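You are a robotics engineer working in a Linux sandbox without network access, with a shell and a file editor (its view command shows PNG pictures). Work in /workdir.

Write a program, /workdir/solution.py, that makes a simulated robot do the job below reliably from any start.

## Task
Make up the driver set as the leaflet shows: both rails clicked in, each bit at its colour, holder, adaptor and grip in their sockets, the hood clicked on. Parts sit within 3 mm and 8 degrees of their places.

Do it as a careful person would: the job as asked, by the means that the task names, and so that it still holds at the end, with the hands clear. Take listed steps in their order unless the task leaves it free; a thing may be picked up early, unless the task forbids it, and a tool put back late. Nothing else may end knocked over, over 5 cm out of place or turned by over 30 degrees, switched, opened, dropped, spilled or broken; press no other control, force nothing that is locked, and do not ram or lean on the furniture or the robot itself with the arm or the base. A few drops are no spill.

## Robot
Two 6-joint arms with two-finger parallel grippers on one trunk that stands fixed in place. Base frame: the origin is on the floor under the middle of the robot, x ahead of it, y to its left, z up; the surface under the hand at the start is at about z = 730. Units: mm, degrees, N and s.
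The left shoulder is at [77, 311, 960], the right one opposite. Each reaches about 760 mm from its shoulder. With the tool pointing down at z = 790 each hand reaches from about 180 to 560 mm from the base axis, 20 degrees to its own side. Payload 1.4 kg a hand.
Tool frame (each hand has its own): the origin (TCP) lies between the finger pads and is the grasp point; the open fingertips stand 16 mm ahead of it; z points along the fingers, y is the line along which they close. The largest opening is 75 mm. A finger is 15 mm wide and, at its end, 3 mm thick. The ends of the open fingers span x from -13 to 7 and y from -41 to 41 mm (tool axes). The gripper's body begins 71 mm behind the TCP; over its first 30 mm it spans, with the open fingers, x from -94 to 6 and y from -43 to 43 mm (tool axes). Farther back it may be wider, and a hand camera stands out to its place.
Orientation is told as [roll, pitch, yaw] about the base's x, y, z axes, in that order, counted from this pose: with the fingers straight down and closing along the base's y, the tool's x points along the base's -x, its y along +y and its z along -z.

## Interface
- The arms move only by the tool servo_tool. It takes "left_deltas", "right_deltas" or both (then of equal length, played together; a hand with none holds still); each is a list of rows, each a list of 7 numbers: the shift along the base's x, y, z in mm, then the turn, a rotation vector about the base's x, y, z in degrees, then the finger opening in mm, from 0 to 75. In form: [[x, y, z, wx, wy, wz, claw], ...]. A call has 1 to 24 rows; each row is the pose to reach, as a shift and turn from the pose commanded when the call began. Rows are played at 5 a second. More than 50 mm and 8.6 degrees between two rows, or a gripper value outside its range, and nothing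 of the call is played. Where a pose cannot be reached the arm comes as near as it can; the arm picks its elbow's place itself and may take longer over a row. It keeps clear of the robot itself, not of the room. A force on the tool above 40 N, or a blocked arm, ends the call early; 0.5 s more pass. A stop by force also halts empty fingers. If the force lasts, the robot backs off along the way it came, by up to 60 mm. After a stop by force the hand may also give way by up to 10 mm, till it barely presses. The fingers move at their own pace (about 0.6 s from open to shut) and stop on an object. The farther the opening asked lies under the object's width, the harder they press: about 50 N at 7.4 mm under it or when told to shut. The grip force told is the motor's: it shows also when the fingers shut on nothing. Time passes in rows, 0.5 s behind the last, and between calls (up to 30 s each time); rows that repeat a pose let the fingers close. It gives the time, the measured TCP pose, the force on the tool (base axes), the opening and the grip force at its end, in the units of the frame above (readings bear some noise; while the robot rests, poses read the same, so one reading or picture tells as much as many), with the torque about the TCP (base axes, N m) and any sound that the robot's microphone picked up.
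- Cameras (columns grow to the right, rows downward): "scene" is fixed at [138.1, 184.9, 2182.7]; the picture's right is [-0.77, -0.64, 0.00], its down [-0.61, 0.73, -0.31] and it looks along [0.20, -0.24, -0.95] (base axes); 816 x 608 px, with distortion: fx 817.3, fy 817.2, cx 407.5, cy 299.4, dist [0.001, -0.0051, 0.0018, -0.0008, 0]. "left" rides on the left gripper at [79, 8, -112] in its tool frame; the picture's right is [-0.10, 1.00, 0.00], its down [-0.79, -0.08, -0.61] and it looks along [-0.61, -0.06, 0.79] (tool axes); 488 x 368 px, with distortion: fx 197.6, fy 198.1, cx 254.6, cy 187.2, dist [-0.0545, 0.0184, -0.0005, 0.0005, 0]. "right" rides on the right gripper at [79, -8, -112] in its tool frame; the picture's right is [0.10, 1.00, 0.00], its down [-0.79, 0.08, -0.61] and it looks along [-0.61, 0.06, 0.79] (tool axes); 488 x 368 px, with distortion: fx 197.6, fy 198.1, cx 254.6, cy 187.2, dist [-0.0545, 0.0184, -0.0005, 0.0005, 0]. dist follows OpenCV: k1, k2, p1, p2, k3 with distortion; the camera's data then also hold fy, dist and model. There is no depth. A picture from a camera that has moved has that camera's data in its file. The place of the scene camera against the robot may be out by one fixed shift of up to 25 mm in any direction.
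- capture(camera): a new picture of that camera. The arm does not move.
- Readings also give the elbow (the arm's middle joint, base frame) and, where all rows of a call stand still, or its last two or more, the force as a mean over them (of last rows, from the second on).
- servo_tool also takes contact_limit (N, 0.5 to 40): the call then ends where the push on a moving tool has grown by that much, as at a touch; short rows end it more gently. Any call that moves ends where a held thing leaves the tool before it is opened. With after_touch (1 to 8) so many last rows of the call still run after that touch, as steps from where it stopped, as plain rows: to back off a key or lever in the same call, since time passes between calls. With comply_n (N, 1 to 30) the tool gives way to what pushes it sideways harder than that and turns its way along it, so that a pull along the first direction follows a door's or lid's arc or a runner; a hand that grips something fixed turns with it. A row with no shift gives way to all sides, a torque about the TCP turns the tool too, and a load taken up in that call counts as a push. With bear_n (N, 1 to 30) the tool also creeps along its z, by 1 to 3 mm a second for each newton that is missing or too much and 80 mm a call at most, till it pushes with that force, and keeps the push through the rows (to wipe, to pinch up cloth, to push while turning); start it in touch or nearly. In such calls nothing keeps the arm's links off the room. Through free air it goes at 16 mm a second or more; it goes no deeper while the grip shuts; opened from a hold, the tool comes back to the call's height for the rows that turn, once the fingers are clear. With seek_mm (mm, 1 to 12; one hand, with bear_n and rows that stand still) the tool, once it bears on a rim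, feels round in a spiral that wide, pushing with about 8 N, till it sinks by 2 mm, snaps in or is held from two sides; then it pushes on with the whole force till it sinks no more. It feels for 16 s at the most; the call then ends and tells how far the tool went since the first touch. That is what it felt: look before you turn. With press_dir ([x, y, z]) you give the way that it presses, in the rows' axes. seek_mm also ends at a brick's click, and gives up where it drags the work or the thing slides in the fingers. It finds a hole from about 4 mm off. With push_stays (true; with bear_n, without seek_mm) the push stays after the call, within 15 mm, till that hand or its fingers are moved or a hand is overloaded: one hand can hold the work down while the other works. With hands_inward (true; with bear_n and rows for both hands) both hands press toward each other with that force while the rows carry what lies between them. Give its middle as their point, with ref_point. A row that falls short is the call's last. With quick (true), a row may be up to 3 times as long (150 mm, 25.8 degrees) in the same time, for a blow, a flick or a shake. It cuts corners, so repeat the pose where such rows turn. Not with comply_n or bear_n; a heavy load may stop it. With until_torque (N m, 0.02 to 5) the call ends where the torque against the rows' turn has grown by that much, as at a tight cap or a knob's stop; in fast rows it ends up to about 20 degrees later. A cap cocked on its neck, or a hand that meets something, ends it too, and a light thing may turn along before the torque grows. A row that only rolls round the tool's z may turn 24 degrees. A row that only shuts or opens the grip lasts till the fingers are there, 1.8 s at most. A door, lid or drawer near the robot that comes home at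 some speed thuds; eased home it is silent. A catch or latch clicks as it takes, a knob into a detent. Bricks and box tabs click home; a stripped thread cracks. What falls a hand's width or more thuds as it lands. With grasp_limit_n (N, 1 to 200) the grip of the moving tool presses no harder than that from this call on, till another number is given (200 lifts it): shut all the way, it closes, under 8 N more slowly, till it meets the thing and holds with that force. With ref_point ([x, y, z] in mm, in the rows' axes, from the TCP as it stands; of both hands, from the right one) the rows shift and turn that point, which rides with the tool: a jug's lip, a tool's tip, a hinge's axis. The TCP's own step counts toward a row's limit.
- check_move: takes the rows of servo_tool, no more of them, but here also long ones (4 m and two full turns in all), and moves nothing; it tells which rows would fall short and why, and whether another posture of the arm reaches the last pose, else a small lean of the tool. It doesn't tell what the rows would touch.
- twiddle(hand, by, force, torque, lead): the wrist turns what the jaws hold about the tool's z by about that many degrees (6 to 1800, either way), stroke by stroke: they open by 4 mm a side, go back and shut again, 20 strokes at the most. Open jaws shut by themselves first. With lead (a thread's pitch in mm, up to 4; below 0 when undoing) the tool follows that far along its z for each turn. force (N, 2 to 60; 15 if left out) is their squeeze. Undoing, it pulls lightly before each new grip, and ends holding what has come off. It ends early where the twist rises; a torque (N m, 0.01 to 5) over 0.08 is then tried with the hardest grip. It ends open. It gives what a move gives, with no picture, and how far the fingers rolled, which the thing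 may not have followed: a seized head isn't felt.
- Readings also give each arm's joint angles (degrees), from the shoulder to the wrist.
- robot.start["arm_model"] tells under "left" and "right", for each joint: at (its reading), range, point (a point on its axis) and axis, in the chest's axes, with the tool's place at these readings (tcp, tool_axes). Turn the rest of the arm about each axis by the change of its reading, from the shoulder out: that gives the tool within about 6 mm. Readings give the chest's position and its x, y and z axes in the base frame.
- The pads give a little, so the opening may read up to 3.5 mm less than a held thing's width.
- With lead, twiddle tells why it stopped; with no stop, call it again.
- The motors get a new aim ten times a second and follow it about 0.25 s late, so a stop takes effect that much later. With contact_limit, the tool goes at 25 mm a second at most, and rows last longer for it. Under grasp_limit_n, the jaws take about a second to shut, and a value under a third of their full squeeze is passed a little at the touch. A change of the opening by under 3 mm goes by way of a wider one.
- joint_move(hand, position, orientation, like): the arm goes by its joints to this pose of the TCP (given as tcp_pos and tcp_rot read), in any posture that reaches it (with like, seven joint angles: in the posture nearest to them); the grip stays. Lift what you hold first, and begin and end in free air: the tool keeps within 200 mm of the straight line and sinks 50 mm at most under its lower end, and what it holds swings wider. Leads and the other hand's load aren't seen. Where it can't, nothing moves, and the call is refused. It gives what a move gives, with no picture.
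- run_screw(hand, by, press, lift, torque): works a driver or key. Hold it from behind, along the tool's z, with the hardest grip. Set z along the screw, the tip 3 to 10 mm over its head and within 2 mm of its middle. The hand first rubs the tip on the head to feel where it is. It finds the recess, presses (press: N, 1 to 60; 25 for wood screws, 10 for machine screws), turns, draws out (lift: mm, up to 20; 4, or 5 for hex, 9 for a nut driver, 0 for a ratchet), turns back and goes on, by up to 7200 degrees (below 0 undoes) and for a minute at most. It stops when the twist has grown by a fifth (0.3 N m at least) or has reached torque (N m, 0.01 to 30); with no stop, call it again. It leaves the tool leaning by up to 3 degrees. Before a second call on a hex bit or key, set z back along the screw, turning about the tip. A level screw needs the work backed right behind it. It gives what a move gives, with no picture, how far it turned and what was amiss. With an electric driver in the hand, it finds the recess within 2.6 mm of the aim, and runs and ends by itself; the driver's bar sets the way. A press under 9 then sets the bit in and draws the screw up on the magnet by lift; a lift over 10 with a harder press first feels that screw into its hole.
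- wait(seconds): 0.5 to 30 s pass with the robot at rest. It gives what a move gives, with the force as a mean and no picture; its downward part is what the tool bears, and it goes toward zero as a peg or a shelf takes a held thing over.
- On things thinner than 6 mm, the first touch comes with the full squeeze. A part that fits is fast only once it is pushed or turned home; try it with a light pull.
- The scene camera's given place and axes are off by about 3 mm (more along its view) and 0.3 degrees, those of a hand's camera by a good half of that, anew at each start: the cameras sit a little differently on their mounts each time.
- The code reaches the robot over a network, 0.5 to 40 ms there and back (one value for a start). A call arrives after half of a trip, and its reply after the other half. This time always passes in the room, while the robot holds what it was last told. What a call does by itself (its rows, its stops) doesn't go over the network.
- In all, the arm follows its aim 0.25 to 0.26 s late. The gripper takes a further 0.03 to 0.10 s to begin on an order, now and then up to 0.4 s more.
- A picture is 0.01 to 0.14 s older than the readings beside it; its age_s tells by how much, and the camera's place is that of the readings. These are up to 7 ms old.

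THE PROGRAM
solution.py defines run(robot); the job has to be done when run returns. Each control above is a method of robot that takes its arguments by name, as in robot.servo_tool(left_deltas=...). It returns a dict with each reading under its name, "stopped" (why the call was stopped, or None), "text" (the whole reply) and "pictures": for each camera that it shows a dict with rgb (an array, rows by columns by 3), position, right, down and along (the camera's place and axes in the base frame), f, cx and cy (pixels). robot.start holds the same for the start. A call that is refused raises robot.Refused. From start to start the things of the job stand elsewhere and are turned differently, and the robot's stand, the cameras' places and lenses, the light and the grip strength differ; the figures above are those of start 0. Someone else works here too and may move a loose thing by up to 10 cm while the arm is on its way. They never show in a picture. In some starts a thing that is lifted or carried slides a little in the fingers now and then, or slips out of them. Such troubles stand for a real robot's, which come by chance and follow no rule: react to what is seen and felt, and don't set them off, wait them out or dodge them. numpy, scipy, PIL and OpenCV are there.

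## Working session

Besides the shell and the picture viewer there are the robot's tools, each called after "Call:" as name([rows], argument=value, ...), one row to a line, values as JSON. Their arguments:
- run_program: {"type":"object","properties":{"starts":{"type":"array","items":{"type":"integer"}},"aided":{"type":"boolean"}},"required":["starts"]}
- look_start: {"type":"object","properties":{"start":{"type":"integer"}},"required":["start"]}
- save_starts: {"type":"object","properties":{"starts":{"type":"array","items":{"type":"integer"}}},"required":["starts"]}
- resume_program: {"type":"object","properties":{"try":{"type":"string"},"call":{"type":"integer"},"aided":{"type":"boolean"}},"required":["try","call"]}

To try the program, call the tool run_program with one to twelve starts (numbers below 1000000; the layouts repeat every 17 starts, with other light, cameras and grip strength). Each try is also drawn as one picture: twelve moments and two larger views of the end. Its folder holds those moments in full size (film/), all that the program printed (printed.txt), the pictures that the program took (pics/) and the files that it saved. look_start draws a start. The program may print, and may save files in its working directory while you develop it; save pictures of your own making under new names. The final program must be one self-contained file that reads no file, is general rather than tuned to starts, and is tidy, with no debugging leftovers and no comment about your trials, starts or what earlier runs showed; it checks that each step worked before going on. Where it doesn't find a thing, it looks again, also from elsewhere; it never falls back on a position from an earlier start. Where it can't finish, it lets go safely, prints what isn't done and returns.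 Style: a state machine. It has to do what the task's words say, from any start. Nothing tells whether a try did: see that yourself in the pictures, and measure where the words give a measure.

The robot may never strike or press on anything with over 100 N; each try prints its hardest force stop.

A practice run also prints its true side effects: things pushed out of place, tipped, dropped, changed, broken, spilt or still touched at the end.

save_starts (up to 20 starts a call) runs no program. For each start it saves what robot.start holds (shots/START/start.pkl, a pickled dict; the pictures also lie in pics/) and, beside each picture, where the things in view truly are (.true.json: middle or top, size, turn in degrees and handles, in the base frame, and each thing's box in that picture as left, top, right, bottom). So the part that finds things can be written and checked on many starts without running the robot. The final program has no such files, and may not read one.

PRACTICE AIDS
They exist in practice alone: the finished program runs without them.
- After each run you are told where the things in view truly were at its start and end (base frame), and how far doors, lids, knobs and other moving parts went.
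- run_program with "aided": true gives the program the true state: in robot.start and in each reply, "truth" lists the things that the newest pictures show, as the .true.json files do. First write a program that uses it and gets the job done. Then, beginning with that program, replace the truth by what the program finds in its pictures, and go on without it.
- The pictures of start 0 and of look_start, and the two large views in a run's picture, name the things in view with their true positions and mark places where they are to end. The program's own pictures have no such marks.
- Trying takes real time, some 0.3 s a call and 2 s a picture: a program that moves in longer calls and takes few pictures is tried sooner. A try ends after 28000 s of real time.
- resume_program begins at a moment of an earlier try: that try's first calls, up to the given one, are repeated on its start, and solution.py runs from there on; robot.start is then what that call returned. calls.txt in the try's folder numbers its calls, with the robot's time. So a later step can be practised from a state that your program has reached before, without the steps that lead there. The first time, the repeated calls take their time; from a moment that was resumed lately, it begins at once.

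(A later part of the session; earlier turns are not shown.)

```bash
cd /workdir; ls -la src dev; wc -l src/*.py; ls runs | tail -30
```

```text
dev:
total 148
drwxr-xr-x 3 agent agent 4096 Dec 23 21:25 .
drwxr-xr-x 9 agent agent 4096 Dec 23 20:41 ..
drwxr-xr-x 2 agent agent 4096 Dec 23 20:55 __pycache__
-rw-r--r-- 1 agent agent 1553 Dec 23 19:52 base0.py
-rw-r--r-- 1 agent agent 2464 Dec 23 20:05 bundle.py
-rw-r--r-- 1 agent agent  528 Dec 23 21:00 calls.py
-rw-r--r-- 1 agent agent 4055 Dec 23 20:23 chain_old.py
-rw-r--r-- 1 agent agent 2275 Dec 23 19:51 kin.py
-rw-r--r-- 1 agent agent 1242 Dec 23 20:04 lib.py
-rw-r--r-- 1 agent agent  662 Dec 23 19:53 mont.py
-rw-r--r-- 1 agent agent  291 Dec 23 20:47 ov.py
-rw-r--r-- 1 agent agent 2518 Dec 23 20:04 pmodel.py
-rw-r--r-- 1 agent agent  805 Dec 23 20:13 rig.py
-rw-r--r-- 1 agent agent 1213 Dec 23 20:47 show.py
-rw-r--r-- 1 agent agent 1081 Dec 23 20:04 t1.py
-rw-r--r-- 1 agent agent 4729 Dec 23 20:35 t10.py
-rw-r--r-- 1 agent agent  816 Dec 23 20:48 t11.py
-rw-r--r-- 1 agent agent  571 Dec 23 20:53 t12.py
-rw-r--r-- 1 agent agent 2031 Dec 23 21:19 t13.py
-rw-r--r-- 1 agent agent 1051 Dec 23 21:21 t14.py
-rw-r--r-- 1 agent agent 1576 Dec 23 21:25 t15.py
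-rw-r--r-- 1 agent agent  520 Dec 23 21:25 t16.py
-rw-r--r-- 1 agent agent  558 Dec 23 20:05 t2.py
-rw-r--r-- 1 agent agent  861 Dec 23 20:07 t3.py
-rw-r--r-- 1 agent agent 1246 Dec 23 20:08 t4.py
-rw-r--r-- 1 agent agent  975 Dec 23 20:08 t5.py
-rw-r--r-- 1 agent agent 1681 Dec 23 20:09 t6.py
-rw-r--r-- 1 agent agent 1782 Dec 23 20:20 t7.py
-rw-r--r-- 1 agent agent  772 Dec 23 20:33 t8.py
-rw-r--r-- 1 agent agent 1273 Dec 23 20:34 t9.py
-rw-r--r-- 1 agent agent 1280 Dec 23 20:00 top.py
-rw-r--r-- 1 agent agent 2428 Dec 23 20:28 x2.py
-rw-r--r-- 1 agent agent 5459 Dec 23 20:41 x3.py
-rw-r--r-- 1 agent agent 3394 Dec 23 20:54 x4.py
-rw-r--r-- 1 agent agent 1882 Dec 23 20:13 xarm.py

src:
total 88
drwxr-xr-x 2 agent agent  4096 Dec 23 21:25 .
drwxr-xr-x 9 agent agent  4096 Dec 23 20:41 ..
-rw-r--r-- 1 agent agent  2584 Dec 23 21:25 10_geom.py
-rw-r--r-- 1 agent agent  4769 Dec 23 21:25 20_solid.py
-rw-r--r-- 1 agent agent  5841 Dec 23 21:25 25_parts.py
-rw-r--r-- 1 agent agent 16199 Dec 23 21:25 30_vision.py
-rw-r--r-- 1 agent agent  5010 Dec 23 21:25 32_relief.py
-rw-r--r-- 1 agent agent  7466 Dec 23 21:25 34_kinds.py
-rw-r--r-- 1 agent agent  6867 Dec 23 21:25 36_finder.py
-rw-r--r-- 1 agent agent  4689 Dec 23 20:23 40_chain.py
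-rw-r--r-- 1 agent agent 10220 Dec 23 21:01 50_arm.py
   90 src/10_geom.py
   91 src/20_solid.py
  106 src/25_parts.py
  288 src/30_vision.py
   95 src/32_relief.py
  142 src/34_kinds.py
  122 src/36_finder.py
   81 src/40_chain.py
  198 src/50_arm.py
 1213 total
002_start0
003_start1
003_start13
003_start3
003_start4
003_start6
003_start8
004_start1
004_start9
005_start1
006_start1
006_start5
007_start11
008_start11
009_start11
010_start11
010_start16
010_start6
010_start9
011_start13
011_start4
012_start1
012_start18
012_start27
012_start7
```

```bash
cd /workdir; cat src/0*.py src/10_geom.py src/20_solid.py
```

```text
import functools
import itertools

import cv2
import numpy as np
from scipy.linalg import block_diag
from scipy.spatial.transform import Rotation
from scipy.stats import qmc

# ---------------------------------------------------------------------------------------------
# Geometry. Poses are 4 x 4 matrices; lengths are in mm and angles in degrees.
# ---------------------------------------------------------------------------------------------

EX, EY, EZ = np.eye(3)
TOOL_DOWN = np.diag([-1.0, 1.0, -1.0])


def turn(vector):
    return cv2.Rodrigues(np.radians(np.asarray(vector, float)))[0]


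def turn_of(matrix):
    return np.degrees(Rotation.from_matrix(matrix).as_rotvec())


def pose(place=(0, 0, 0), axes=None):
    out = np.eye(4)
    out[:3, 3] = place
    if axes is not None:
        out[:3, :3] = axes
    return out


def inverse(frame):
    return pose(-frame[:3, :3].T @ frame[:3, 3], frame[:3, :3].T)


def carry(frame, points):
    return np.asarray(points, float) @ frame[:3, :3].T + frame[:3, 3]


def carry_each(frames, points):
    """The points as each of many frames carries them."""
    return np.float32(points) @ np.float32(frames[:, :3, :3]).swapaxes(1, 2) + np.float32(frames[:, None, :3, 3])


def shifted(frames, shift):
    out = np.array(frames)
    out[..., :3, 3] += shift
    return out


def level_poses(places, headings):
    """Every heading at every place."""
    turns = np.array([pose(axes=turn(EZ * heading)) for heading in headings])
    return shifted(np.tile(turns, (len(places), 1, 1)), np.repeat(places, len(turns), axis=0))


def lattice(*ranges):
    return np.stack(np.meshgrid(*ranges, indexing="ij"), -1).reshape(-1, len(ranges)).astype(float)


def nudged(frame, step):
    """The frame shifted by step[:3] and turned about its own origin by step[3:], in base axes."""
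    return pose(frame[:3, 3] + step[:3], turn(step[3:]) @ frame[:3, :3])


def step_between(start, end):
    return np.r_[end[:3, 3] - start[:3, 3], turn_of(end[:3, :3] @ start[:3, :3].T)]


def length(vector):
    return float(np.linalg.norm(vector))


def unit(vector):
    return vector / np.maximum(np.linalg.norm(vector, axis=-1, keepdims=True), 1e-9)


def azimuth(vector):
    return float(np.degrees(np.arctan2(vector[1], vector[0])))


def angle_between(a, b):
    return float(np.degrees(np.arccos(np.clip(unit(a) @ unit(b), -1, 1))))


def tool_axes(heading, lean, roll=0.0):
    """A tool that leans forward along the heading and is then rolled about its fingers."""
    return turn(EZ * heading) @ turn(-EY * lean) @ turn(EZ * roll) @ TOOL_DOWN


# ---------------------------------------------------------------------------------------------
# Solid models: everything is made of convex pieces of one colour each.
# ---------------------------------------------------------------------------------------------

class Piece:
    """A convex solid between two rings of corners. The edges of a piece of trust 0 are not used."""

    def __init__(self, low, high, colour, side=None, trust=1.0):
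        low, high = np.asarray(low, float), np.asarray(high, float)
        count = len(low)
        self.corners = np.vstack([low, high])
        self.trust = trust
        here, ahead = np.arange(count), np.roll(np.arange(count), -1)
        walls = np.cross(high[ahead] - low, high - low[ahead])
        caps = [np.cross(ring - ring.mean(0), ring[ahead] - ring.mean(0)).sum(0) for ring in (low, high)]
        normals = unit(np.vstack([walls, caps]))
        centres = np.vstack([(low + high + low[ahead] + high[ahead]) / 4, low.mean(0), high.mean(0)])
        outward = np.sign(np.sum(normals * (centres - self.corners.mean(0)), axis=1))
        self.normals = normals * outward[:, None]
        self.offsets = np.sum(self.normals * centres, axis=1)
        self.colours = np.array([colour if side is None else side] * count + [colour] * 2, float)
        self.ends = np.vstack([np.c_[here, ahead], np.c_[here, ahead] + count, np.c_[ahead, ahead + count]])
        self.faces = np.vstack([np.c_[here, np.full(count, count)], np.c_[here, np.full(count, count + 1)],
                                np.c_[here, ahead]])
        self.sharp = np.r_[np.ones(2 * count, bool), np.full(count, count < 9)]

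    def samples(self):
        """Points well inside, the more the larger the piece looks."""
        low, high = self.corners.min(0), self.corners.max(0)
        rim = np.minimum(1.6, (high - low) / 2.1)
        points = low + rim + (high - low - 2 * rim) * qmc.Halton(3, scramble=False).random(120)[1:]
        inside = (points @ self.normals.T < self.offsets - 0.8 * np.abs(self.normals) @ rim).all(1)
        return points[inside][:int(min(np.prod(np.sort(high - low)[1:]) / 14, 40))]


def box(x, y, z, colour, side=None, trust=1.0):
    ring = np.array([(x[0], y[0]), (x[1], y[0]), (x[1], y[1]), (x[0], y[1])], float)
    return Piece(np.c_[ring, [z[0]] * 4], np.c_[ring, [z[1]] * 4], colour, side, trust)


def rod(width, z, colour, side=None, at=(0, 0), trust=1.0):
    """An upright cylinder, or a cone if two widths are given."""
    angles = np.arange(16) * np.pi / 8
    ring = np.c_[np.cos(angles), np.sin(angles)] * 0.5064
    low, high = (np.c_[ring * w + at, [h] * 16] for w, h in zip(np.broadcast_to(width, 2), z))
    return Piece(low, high, colour, side, trust)


def hexagon(flats, z, colour, side=None, at=(0, 0), trust=1.0, corner=0.0):
    """An upright hexagonal prism with a corner in the given direction."""
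    angles = np.radians(np.arange(6) * 60 + corner)
    ring = np.c_[np.cos(angles), np.sin(angles)] * flats / np.sqrt(3) + at
    return Piece(np.c_[ring, [z[0]] * 6], np.c_[ring, [z[1]] * 6], colour, side, trust)


def about(middle, size):
    return middle - size / 2, middle + size / 2


class Shape:
    """Pieces that move together. Clear ones take up room, but do not show."""

    def __init__(self, pieces, clear=()):
        self.pieces, self.bulk = pieces, pieces + list(clear)
        first_face = np.cumsum([0] + [len(p.normals) for p in pieces])
        self.first_corner = np.cumsum([0] + [len(p.corners) for p in pieces])[:-1]
        self.corners = np.vstack([p.corners for p in pieces])
        self.normals = np.vstack([p.normals for p in pieces])
        self.offsets = np.concatenate([p.offsets for p in pieces])
        self.ends = np.vstack([p.corners[p.ends] for p in pieces])
        self.faces = np.vstack([p.faces + first for p, first in zip(pieces, first_face)])
        self.sharp = np.concatenate([p.sharp for p in pieces])
        self.trust = np.concatenate([np.full(len(p.ends), p.trust) for p in pieces])

    def cloud(self):
        """Points along all edges, for finding out what the shape would run into."""
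        points = np.vstack([np.linspace(a, b, int(length(b - a) / 8) + 2)
                            for piece in self.bulk for a, b in piece.corners[piece.ends]])
        return points[np.unique(np.floor(points / 6), axis=0, return_index=True)[1]]


class Body:
    """A shape at a pose. play: how far the pose may be out (x, y, z, then turns); None if fixed."""

    def __init__(self, shape, frame, play=None, on_hand=False, used=True):
        self.shape, self.frame, self.play, self.on_hand, self.used = shape, frame, play, on_hand, used
        self.seen = self.match = 0.0
        self.spread = Nonecat: 'src/0*.py': No such file or directory
```

```bash
cd /workdir; cat src/25_parts.py src/30_vision.py
```

```text
# ---------------------------------------------------------------------------------------------
# The things of the job. The board's and the case's origin is under the middle of the case, with
# the colour patches toward +x; a part's origin is the middle of its foot.
# ---------------------------------------------------------------------------------------------

WOOD, BROWN, BROWN_SIDE = (175, 145, 95), (125, 88, 58), (78, 52, 30)
TEAL, TEAL_SIDE, DARK, STEEL = (24, 44, 50), (12, 24, 26), (18, 19, 21), (58, 52, 46)
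UNKNOWN = (78, 100, 92)                     # taken for whatever no model covers: the table's colour
COLOURS = {"red": (170, 28, 32), "orange": (215, 105, 35), "yellow": (205, 180, 40), "green": (35, 115, 55),
           "blue": (35, 72, 160), "purple": (85, 50, 145), "pink": (210, 125, 165), "white": (205, 210, 215)}
BIT_PLACES = dict(zip(COLOURS, (80.0, 58.0, 36.0, 14.0, -14.0, -36.0, -58.0, -80.0)))
RACK_HOLES = [(x, y) for x in (-20, 40) for y in (180, 220, 260, 300)]
STAND_HOLES = [(-35, -180), (-35, -235)]
BOARD_X, BOARD_Y, BOARD_THICK = (-100, 180), (-400, 400), 10.0
PLATE, RAIL_X, SOCKET_X, LIP_X = 5.9, 7.0, -16.5, -5.0


def spot(width, height, at=(0, 0), trust=1.0):
    """A round hole, as it looks from above."""
    return rod(width, (height, height + 0.05), DARK, None, at, trust)


def board_shape():
    pieces = [box(BOARD_X, BOARD_Y, (-BOARD_THICK, 0), WOOD, (120, 90, 50), 0.5),
              box(about(-87, 14), about(333.5, 107), (0, 0.05), (205, 200, 190)),
              box(about(-35, 28), about(-207.5, 105), (0, 13.9), BROWN, BROWN_SIDE)]
    pieces += [box(about(x, 28), about(240, 170), (0, 13.9), BROWN, BROWN_SIDE) for x in (-20, 40)]
    pieces += [spot(8.5, 13.9, at) for at in RACK_HOLES + STAND_HOLES]
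    for a, b in itertools.product((1, -1), repeat=2):
        pieces += [box(sorted((a * 50, a * 25)), sorted((b * 113, b * 105)), (0, 3.2), BROWN, BROWN_SIDE),
                   box(sorted((a * 50, a * 42)), sorted((b * 113, b * 88)), (0, 3.2), BROWN, BROWN_SIDE)]
    return Shape(pieces)


def case_shape():
    pieces = [box(about(0, 82), about(0, 208), (0, PLATE), TEAL, TEAL_SIDE)]
    pieces += [box(about(34.1, 13.2), about(y, 17.3), (PLATE, PLATE + 0.05), COLOURS[name])
               for name, y in BIT_PLACES.items()]
    for y, top, side in ((60, (170, 170, 170), (35, 50, 52)), (0, (160, 135, 45), (35, 42, 20))):
        at = (SOCKET_X, y)
        pieces += [rod(15, (PLATE, 17.9), side, None, at, 0), rod(15, (17.9, 18.9), top, side, at),
                   hexagon(7, (18.9, 18.95), DARK, None, at)]
    at, top, side = (SOCKET_X, -60.1), (190, 90, 55), (120, 50, 28)
    pieces += [rod(25.3, (PLATE, 15.5), top, side, at, 0.3), rod(25.3, (15.5, 17.5), top, side, at),
               rod(21.2, (17.5, 17.55), (95, 38, 20), None, at)]
    walls = [((-32, -30), (-97.5, 97.5), 12.1), ((20, 22), (-97.5, 97.5), 12.1), ((-32, 22), (95.5, 97.5), 12.1),
             ((-32, 22), (-97.5, -95.5), 12.1), ((-3.4, -1.4), (-93, 93), 11), ((15.4, 17.4), (-93, 93), 11)]
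    pieces += [box(x, y, (PLATE, top), TEAL, (19, 36, 41), 0.3) for x, y, top in walls]
    return Shape(pieces)


def rail_shape():
    holes = [hexagon(8, (14, 14.05), (25, 25, 27), None, (x, 0), corner=30) for x in (-33, -11, 11, 33)]
    return Shape([box(about(0, 88), about(0, 16), (0, 14), (95, 98, 108), (66, 64, 66))] + holes)


def bit_shape(colour):
    return Shape([rod(6.9, (0, 23), STEEL, trust=0.6), rod(11.9, (23, 37.7), colour),
                  rod((6.6, 4.5), (37.7, 49.5), (95, 90, 85), trust=0.1)])


def holder_shape():
    return Shape([rod(6.9, (0, 22), (50, 38, 24), trust=0.6), rod(12, (22, 53), (125, 105, 78), trust=0.3),
                  rod(12, (53, 54), (225, 228, 232), (125, 105, 78)), spot(7.2, 54)])


def adaptor_shape():
    return Shape([rod(7, (0, 21.7), (110, 68, 12)), rod(12.8, (21.7, 34.9), (120, 85, 22), (95, 68, 14)),
                  rod(7.2, (34.9, 45), (135, 95, 30), (110, 75, 18), trust=0.4)])


def grip_shape():
    orange = (135, 52, 24)
    return Shape([rod((17, 20.3), (0, 5), orange), rod(20.3, (5, 13), orange), rod(20.6, (13, 25), (18, 16, 15)),
                  rod(20.3, (25, 28), orange), rod((20.3, 14.5), (28, 37), orange),
                  rod(10.9, (37, 50), (150, 165, 185), (55, 60, 58)), spot(7, 50)])


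def hood_shape():
    """The clear walls hardly show; its red rim and its label do."""
    red, rim = (150, 70, 50), (0, 1.7)
    return Shape([box((-101, 101), (-29.7, -27.7), rim, red), box((-101, 101), (27.7, 29.7), rim, red),
                  box((-101, -99), (-29.7, 29.7), rim, red), box((99, 101), (-29.7, 29.7), rim, red),
                  box(about(0, 61), about(0, 16.4), (60.1, 60.2), (45, 62, 68))],
                 [box(about(x, 25), about(0, 58), (0, 60), DARK) for x in np.arange(-87.5, 88, 25)])


def leaflet_shape():
    """The sloping sheet; its origin is the middle of its lower edge."""
    ring = np.array([(0, 0), (148, 261), (149, 261), (149, 0)])
    return Shape([Piece(*(np.c_[ring[:, 0], [y] * 4, ring[:, 1]] for y in (-212, 212)), UNKNOWN, (215, 210, 195))])


def finger_shape(opening):
    """The fingers as the hand's camera sees them, and a mask over the gripper's body."""
    grey = (52, 52, 54)
    pieces = [box((-100, 12), (-75, 75), (-135, -44), grey, None, 0)]
    for s in (1, -1):
        rings = [[(near, s * (opening / 2 + inner), z), (near, s * (opening / 2 + outer), z),
                  (far, s * (opening / 2 + outer), z), (far, s * (opening / 2 + inner), z)]
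                 for z, near, far, inner, outer in ((14.1, 7.6, -4.3, -0.4, 2.5), (-12.2, 7.3, -28.3, 0.2, 7.3),
                                                    (-44.5, 6.7, -60, 1.0, 21.3))]
        pieces += [Piece(rings[0], rings[1], grey), Piece(rings[1], rings[2], grey)]
    return Shape(pieces)


# ---------------------------------------------------------------------------------------------
# Vision: the edges of the models are matched to the edges in a picture.
# ---------------------------------------------------------------------------------------------

TAP = 0.5                                   # spacing of the readings across an edge, px
TAPS = (np.arange(16) - 7.5) * TAP
NEAR = 15.0                                 # nothing closer to a camera is looked at
GAMMA = 2.2                                 # of the cameras


def slope_filter(count, blur):
    """Takes readings across an edge to their blurred slope."""
    gaps = (np.arange(count - 1)[:, None] - np.arange(count - 1)[None, :]) * TAP
    smooth = np.exp(-0.5 * (gaps / blur) ** 2) * TAP / (blur * np.sqrt(2 * np.pi))
    return (smooth @ np.diff(np.eye(count), axis=0) / TAP).astype(np.float32)


def as_light(colours):
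    """Runs of colours as amounts of light, in which a lens blurs evenly, on about their own scale."""
    level = colours.mean(axis=(-2, -1), keepdims=True) + 8
    return level / GAMMA * ((colours + 8) / level) ** GAMMA


class View:
    """An undistorted picture. Its camera sits at mount on a carrier (a tool) whose pose is frame."""

    def __init__(self, picture, frame=None, mount=None):
        lens = np.array([[picture["f"], 0, picture["cx"]], [0, picture.get("fy", picture["f"]), picture["cy"]],
                         [0, 0, 1]])
        rows, columns = picture["rgb"].shape[:2]
        self.f, self.centre = float(picture["f"]), np.array([picture["cx"] + 16.0, picture["cy"] + 12.0])
        plain = np.array([[self.f, 0, self.centre[0]], [0, self.f, self.centre[1]], [0, 0, 1]])
        mx, my = cv2.initUndistortRectifyMap(lens, np.asarray(picture.get("dist", np.zeros(5)), float), None,
                                             plain, (columns + 32, rows + 24), cv2.CV_32FC1)
        self.image = cv2.remap(picture["rgb"].astype(np.float32), mx, my, cv2.INTER_CUBIC,
                               borderMode=cv2.BORDER_REPLICATE).clip(0, 255)
        self.valid = (mx > 4) & (my > 4) & (mx < columns - 5) & (my < rows - 5)
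        self.frame = camera_pose(picture) if frame is None else frame
        self.mount = np.eye(4) if mount is None else mount
        self.play = None

    @property
    def camera(self):
        return self.frame @ self.mount

    def placing(self, body):
        """The pose of a body in the camera's frame."""
        return inverse(self.mount if body.on_hand else self.camera) @ body.frame

    def pixels(self, points):
        return points[..., :2] / np.maximum(points[..., 2:], NEAR) * self.f + self.centre

    def project(self, points):
        return self.pixels(carry(inverse(self.camera), points))

    def inside(self, pixels):
        at = np.clip(np.round(pixels), 0, np.array(self.valid.shape[::-1]) - 1).astype(int)
        return self.valid[at[..., 1], at[..., 0]]

    def read(self, pixels, image=None):
        grid = pixels.astype(np.float32)
        return cv2.remap(self.image if image is None else image, grid[..., 0], grid[..., 1], cv2.INTER_LINEAR,
                         borderMode=cv2.BORDER_REPLICATE)

    def ground(self, pixels, height):
        """Where the rays of these pixels meet a level plane."""
        flat = (np.asarray(pixels, float) - self.centre) / self.f
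        rays = np.concatenate([flat, np.ones(flat.shape[:-1] + (1,))], -1) @ self.camera[:3, :3].T
        return self.camera[:3, 3] + rays * (height - self.camera[2, 3]) / rays[..., 2:]

    def cast(self, bodies, pixels):
        """What the models show at these pixels: colour, depth, the body's number and its trust."""
        u, v = pixels.reshape(-1, 2).T.astype(np.float32)
        rays = np.c_[(u - self.centre[0]) / self.f, (v - self.centre[1]) / self.f, np.ones(len(u))]
        colour = np.tile(np.float32(UNKNOWN), (len(u), 1))
        depth, owner, trust = np.full(len(u), 1e5), np.full(len(u), -1), np.ones(len(u))
        for number, body in enumerate(bodies):
            placing = self.placing(body)
            eye = inverse(placing)[:3, 3]
            corners = carry(placing, body.shape.corners)
            drawn, first = self.pixels(corners), body.shape.first_corner
            low, high = np.minimum.reduceat(drawn, first), np.maximum.reduceat(drawn, first)
            cut = np.minimum.reduceat(corners[:, 2], first) < NEAR
            low[cut], high[cut] = -1e5, 1e5
            wanted = ((np.maximum.reduceat(corners[:, 2], first) > NEAR) & (low[:, 0] < u.max())
                      & (high[:, 0] > u.min()) & (low[:, 1] < v.max()) & (high[:, 1] > v.min()))
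            for k in np.flatnonzero(wanted):
                piece = body.shape.pieces[k]
                near = np.flatnonzero((u > low[k, 0]) & (u < high[k, 0]) & (v > low[k, 1]) & (v < high[k, 1]))
                if not len(near):
                    continue
                rate = (piece.normals @ placing[:3, :3].T) @ rays[near].T + 1e-12
                reach = (piece.offsets - piece.normals @ eye)[:, None] / rate
                entries = np.where(rate < 0, reach, -1e9)
                entry = entries.max(0)
                hit = (entry < np.where(rate > 0, reach, 1e9).min(0)) & (entry > 0) & (entry < depth[near])
                near = near[hit]
                colour[near] = piece.colours[entries[:, hit].argmax(0)]
                depth[near], owner[near], trust[near] = entry[hit], number, piece.trust
        size = pixels.shape[:-1]
        return colour.reshape(size + (3,)), depth.reshape(size), owner.reshape(size), trust.reshape(size)


def camera_pose(picture):
    axes = np.column_stack([picture["right"], picture["down"], picture["along"]])
    return pose(picture["position"], Rotation.from_matrix(axes).as_matrix())


class Edges:
    """Points on the model edges that a view should show, with the change of colour across each."""

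    def __init__(self, view, bodies, spacing=3.0):
        found = [self.along_edges(view, body, spacing) + (number,) for number, body in enumerate(bodies)
                 if body.used]
        local, seen, across, weight = (np.concatenate([f[k] for f in found]) for k in range(4))
        owner = np.concatenate([np.full(len(f[0]), f[4]) for f in found])
        keep = np.zeros(len(local), bool)
        slope = np.zeros((len(local), len(TAPS) - 1, 3), np.float32)
        pixels = view.pixels(seen)
        if len(local):
            colour, depth, shown, trust = view.cast(bodies, pixels[:, None] + TAPS[:, None] * across[:, None])
            gap = np.abs(depth[:, 7:9] - seen[:, 2:]) < 1.0 + 2.0 * seen[:, 2:] / view.f
            keep = (gap & (shown[:, 7:9] == owner[:, None])).any(1) & (trust[:, 3:-3].min(1) > 0)
            keep &= np.linalg.norm(colour[:, 7] - colour[:, 8], axis=1) > 12
            slope = slope_filter(len(TAPS), 0.9) @ as_light(colour)
            slope *= np.exp(-0.5 * ((TAPS[1:] - TAP / 2) / 1.6) ** 2).astype(np.float32)[:, None]
        self.local, self.pixels, self.across = local[keep], pixels[keep], across[keep]
        self.weight, self.owner, self.slope = weight[keep], owner[keep], slope[keep]

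    @staticmethod
    def along_edges(view, body, spacing):
        shape, placing = body.shape, view.placing(body)
        facing = (shape.normals @ inverse(placing)[:3, 3] > shape.offsets)[shape.faces]
        ends = carry(placing, shape.ends)
        drawn = (facing[:, 0] != facing[:, 1]) | (shape.sharp & facing[:, 0])
        drawn &= (shape.trust > 0) & (ends[:, :, 2].max(1) > NEAR)
        ends, trust = ends[drawn], shape.trust[drawn]
        run = ends[:, 1] - ends[:, 0]
        for k in (0, 1):
            behind = ends[:, k, 2] < NEAR
            ends[behind, k] += run[behind] * ((NEAR - ends[behind, k, 2]) / run[behind, 2])[:, None]
        flat = view.pixels(ends)
        span = np.linalg.norm(flat[:, 1] - flat[:, 0], axis=1)
        gap = np.where(span > 150, 2.5 * spacing, spacing)
        counts = np.diff(np.floor(np.r_[0, np.cumsum(span / gap)] + 0.5)).astype(int)
        edge = np.repeat(np.arange(len(span)), counts)
        share = (np.arange(len(edge)) - np.repeat(np.cumsum(counts) - counts, counts) + 0.5) / counts[edge]
        near, far = (1 - share) / ends[edge, 0, 2], share / ends[edge, 1, 2]
        seen = (ends[edge, 0] * near[:, None] + ends[edge, 1] * far[:, None]) / (near + far)[:, None]
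        across = unit(flat[:, 1] - flat[:, 0])[edge][:, ::-1] * [1, -1]
        keep = view.inside(view.pixels(seen))
        return carry(inverse(placing), seen[keep]), seen[keep], across[keep], trust[edge][keep]

    def match(self, view, reach):
        """For each point: how far across its edge the picture shows it, and how alike (0 to 1)."""
        steps = int(round(reach / TAP))
        line = (np.arange(len(TAPS) + 2 * steps) - 7.5 - steps) * TAP
        colour = view.read(self.pixels[:, None] + line[:, None] * self.across[:, None])
        slope = slope_filter(len(line), 0.5) @ as_light(colour)
        windows = np.lib.stride_tricks.sliding_window_view(slope, len(TAPS) - 1, axis=1)
        wanted = self.slope / np.linalg.norm(self.slope, axis=(1, 2), keepdims=True)
        answer = np.einsum("nsct,ntc->ns", windows, wanted)
        taper = np.exp(-0.5 * ((TAPS[1:] - TAP / 2) / 2.2) ** 2)
        power = np.einsum("nsct,t->ns", windows ** 2, taper)
        floor = 4.0 + 0.12 * np.linalg.norm(self.slope, axis=(1, 2))[:, None]
        alike = answer / np.sqrt(power + floor ** 2)
        peaks = (answer[:, 1:-1] >= answer[:, :-2]) & (answer[:, 1:-1] >= answer[:, 2:])
        liking = np.where(peaks, alike[:, 1:-1] - 0.12 * (np.arange(1 - steps, steps) / steps) ** 2, -1)
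        best, rows = liking.argmax(1) + 1, np.arange(len(liking))
        left, middle, right = (answer[rows, best + k] for k in (-1, 0, 1))
        fine = np.clip((right - left) / np.maximum(2 * (2 * middle - left - right), 1e-6), -0.5, 0.5)
        return (best - steps + fine) * TAP, np.where(liking.max(1) > -1, alike[rows, best], 0).clip(0, 1)

    def motion(self, view, bodies, free):
        """Where the points are drawn now, and how they move in the picture with each free pose."""
        seen = np.zeros((len(self.local), 3))
        moves = np.zeros((len(self.local), 3, 6 * len(free)))
        for number, body in enumerate(bodies):
            rows = np.flatnonzero(self.owner == number)
            if not len(rows):
                continue
            seen[rows] = carry(view.placing(body), self.local[rows])
            placed = carry(body.frame, self.local[rows])
            back = (view.mount if body.on_hand else view.camera)[:3, :3].T
            for k, item in enumerate(free):
                if item is body or (item is view and not body.on_hand):
                    arm = np.radians(placed - item.frame[:3, 3])
                    spin = np.stack([np.cross(axis, arm) for axis in np.eye(3)], axis=2)
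                    both = np.concatenate([np.broadcast_to(np.eye(3), spin.shape), spin], axis=2)
                    moves[rows, :, 6 * k:6 * k + 6] = back @ both * (1 if item is body else -1)
        depth = np.maximum(seen[:, 2], NEAR)[:, None, None]
        return view.pixels(seen), view.f * (moves[:, :2] - seen[:, :2, None] / depth * moves[:, 2:]) / depth


def stiffness(play):
    """Weights of a pose's prior, from six spreads or from a full matrix of weights."""
    play = np.asarray(play, float)
    return np.diag(1 / play ** 2) if play.ndim == 1 else play


def fit(views, bodies, reaches=(4.0, 2.0), priors=None):
    """Moves the free views and bodies till the models' edges lie on those of the pictures."""
    free = [item for item in views + bodies if item.play is not None]
    priors = priors or {}
    priors = [priors.get(item, item.frame) for item in free]
    held = np.zeros((6 * len(free),) * 2)
    for k, item in enumerate(free):
        held[6 * k:6 * k + 6, 6 * k:6 * k + 6] = stiffness(item.play)
    normal = held
    for reach in reaches:
        found = []
        for view in views:
            edges = Edges(view, bodies)
            if len(edges.local):
                offset, alike = edges.match(view, reach)
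                found.append((view, edges, np.sum(edges.pixels * edges.across, axis=1) + offset, alike))
        tally = np.zeros((len(bodies), 2))
        for width in np.linspace(reach + 0.5, max(0.4 * reach, 1.0), 4):
            normal = held.copy()
            pull = held @ np.concatenate([step_between(i.frame, p) for i, p in zip(free, priors)] or [[]])
            tally[:] = 0
            for view, edges, target, alike in found:
                pixels, moves = edges.motion(view, bodies, free)
                slope = np.einsum("nc,nck->nk", edges.across, moves)
                miss = target - np.sum(pixels * edges.across, axis=1)
                good = np.clip((alike - 0.35) / 0.4, 0, 1)
                weight = edges.weight * good * np.clip(1 - (miss / width) ** 2, 0, 1) ** 2 / (0.5 * width) ** 2
                normal += slope.T @ (slope * weight[:, None])
                pull += slope.T @ (miss * weight)
                np.add.at(tally, edges.owner, edges.weight[:, None] * np.c_[np.ones(len(miss)),
                                                                            good * (np.abs(miss) < 1.0)])
            if free:
                for item, step in zip(free, np.linalg.solve(normal, pull).reshape(-1, 6)):
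                    item.frame = nudged(item.frame, step)
    for body, (seen, matched) in zip(bodies, tally):
        body.seen, body.match = seen, matched / max(seen, 1e-6)
    if free:
        spread = np.linalg.inv(normal)
        for k, item in enumerate(free):
            item.spread = spread[6 * k:6 * k + 6, 6 * k:6 * k + 6]


def slope_images(view, blur):
    """The picture's slopes to the right and downward, scaled so that a clear edge has length 1."""
    soft = cv2.GaussianBlur(view.image, (0, 0), blur)
    both = np.dstack([cv2.Sobel(soft, cv2.CV_32F, 1, 0), cv2.Sobel(soft, cv2.CV_32F, 0, 1)]) / 8
    size = np.sqrt(np.sum(both ** 2, axis=2, keepdims=True))
    return both / (size + 7.0 / blur) * view.valid[..., None]


def edge_score(slopes, edges, pixels):
    """For each guess of where the edge points are drawn: how well the picture agrees, up to 1."""
    wanted = unit(edges.slope.sum(1))
    wanted = np.c_[wanted * edges.across[:, :1], wanted * edges.across[:, 1:]] * edges.weight[:, None]
    at = np.clip(pixels + 0.5, 0, np.array(slopes.shape[1::-1]) - 1).astype(np.int32)
    there = slopes.reshape(-1, 6)[at[..., 1] * slopes.shape[1] + at[..., 0]]
    return there.reshape(len(at), -1) @ wanted.ravel().astype(np.float32) / edges.weight.sum()


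def search(view, bodies, item, rounds=(4.0, 2.5, 1.5)):
    """Tries many poses of one view or body within its play and keeps the one that fits best."""
    edges = Edges(view, bodies, spacing=6.0 if item is view else 2.5)
    if len(edges.local) < 8:
        return
    pixels, moves = edges.motion(view, bodies, [item])
    moves = moves.reshape(-1, 6).astype(np.float32)
    held = stiffness(item.play)
    chance = np.random.default_rng(0)
    centre, scatter = np.zeros(6), np.linalg.inv(held) * 1.5
    for blur in rounds:
        slopes = slope_images(view, blur)
        for _ in range(2):
            steps = np.vstack([centre, chance.multivariate_normal(centre, scatter, 500)])
            drawn = pixels.astype(np.float32) + (steps.astype(np.float32) @ moves.T).reshape(len(steps), -1, 2)
            score = edge_score(slopes, edges, drawn) - 0.002 * np.sum(steps @ held * steps, axis=1)
            best = steps[np.argsort(-score)[:20]]
            centre, scatter = best[0], np.cov(best.T) + 0.05 * scatter
    item.frame = nudged(item.frame, centre)


def sweep(view, bodies, body, frames, blur):
    """Puts a body at that one of the frames at which its edges fit the picture best."""
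    edges, slopes = Edges(view, bodies, spacing=6.0), slope_images(view, blur)
    scores = [edge_score(slopes, edges, view.pixels(carry_each(inverse(view.camera) @ some, edges.local)))
              for some in np.array_split(frames, len(frames) // 1000 + 1)]
    body.frame = frames[np.concatenate(scores).argmax()]
```

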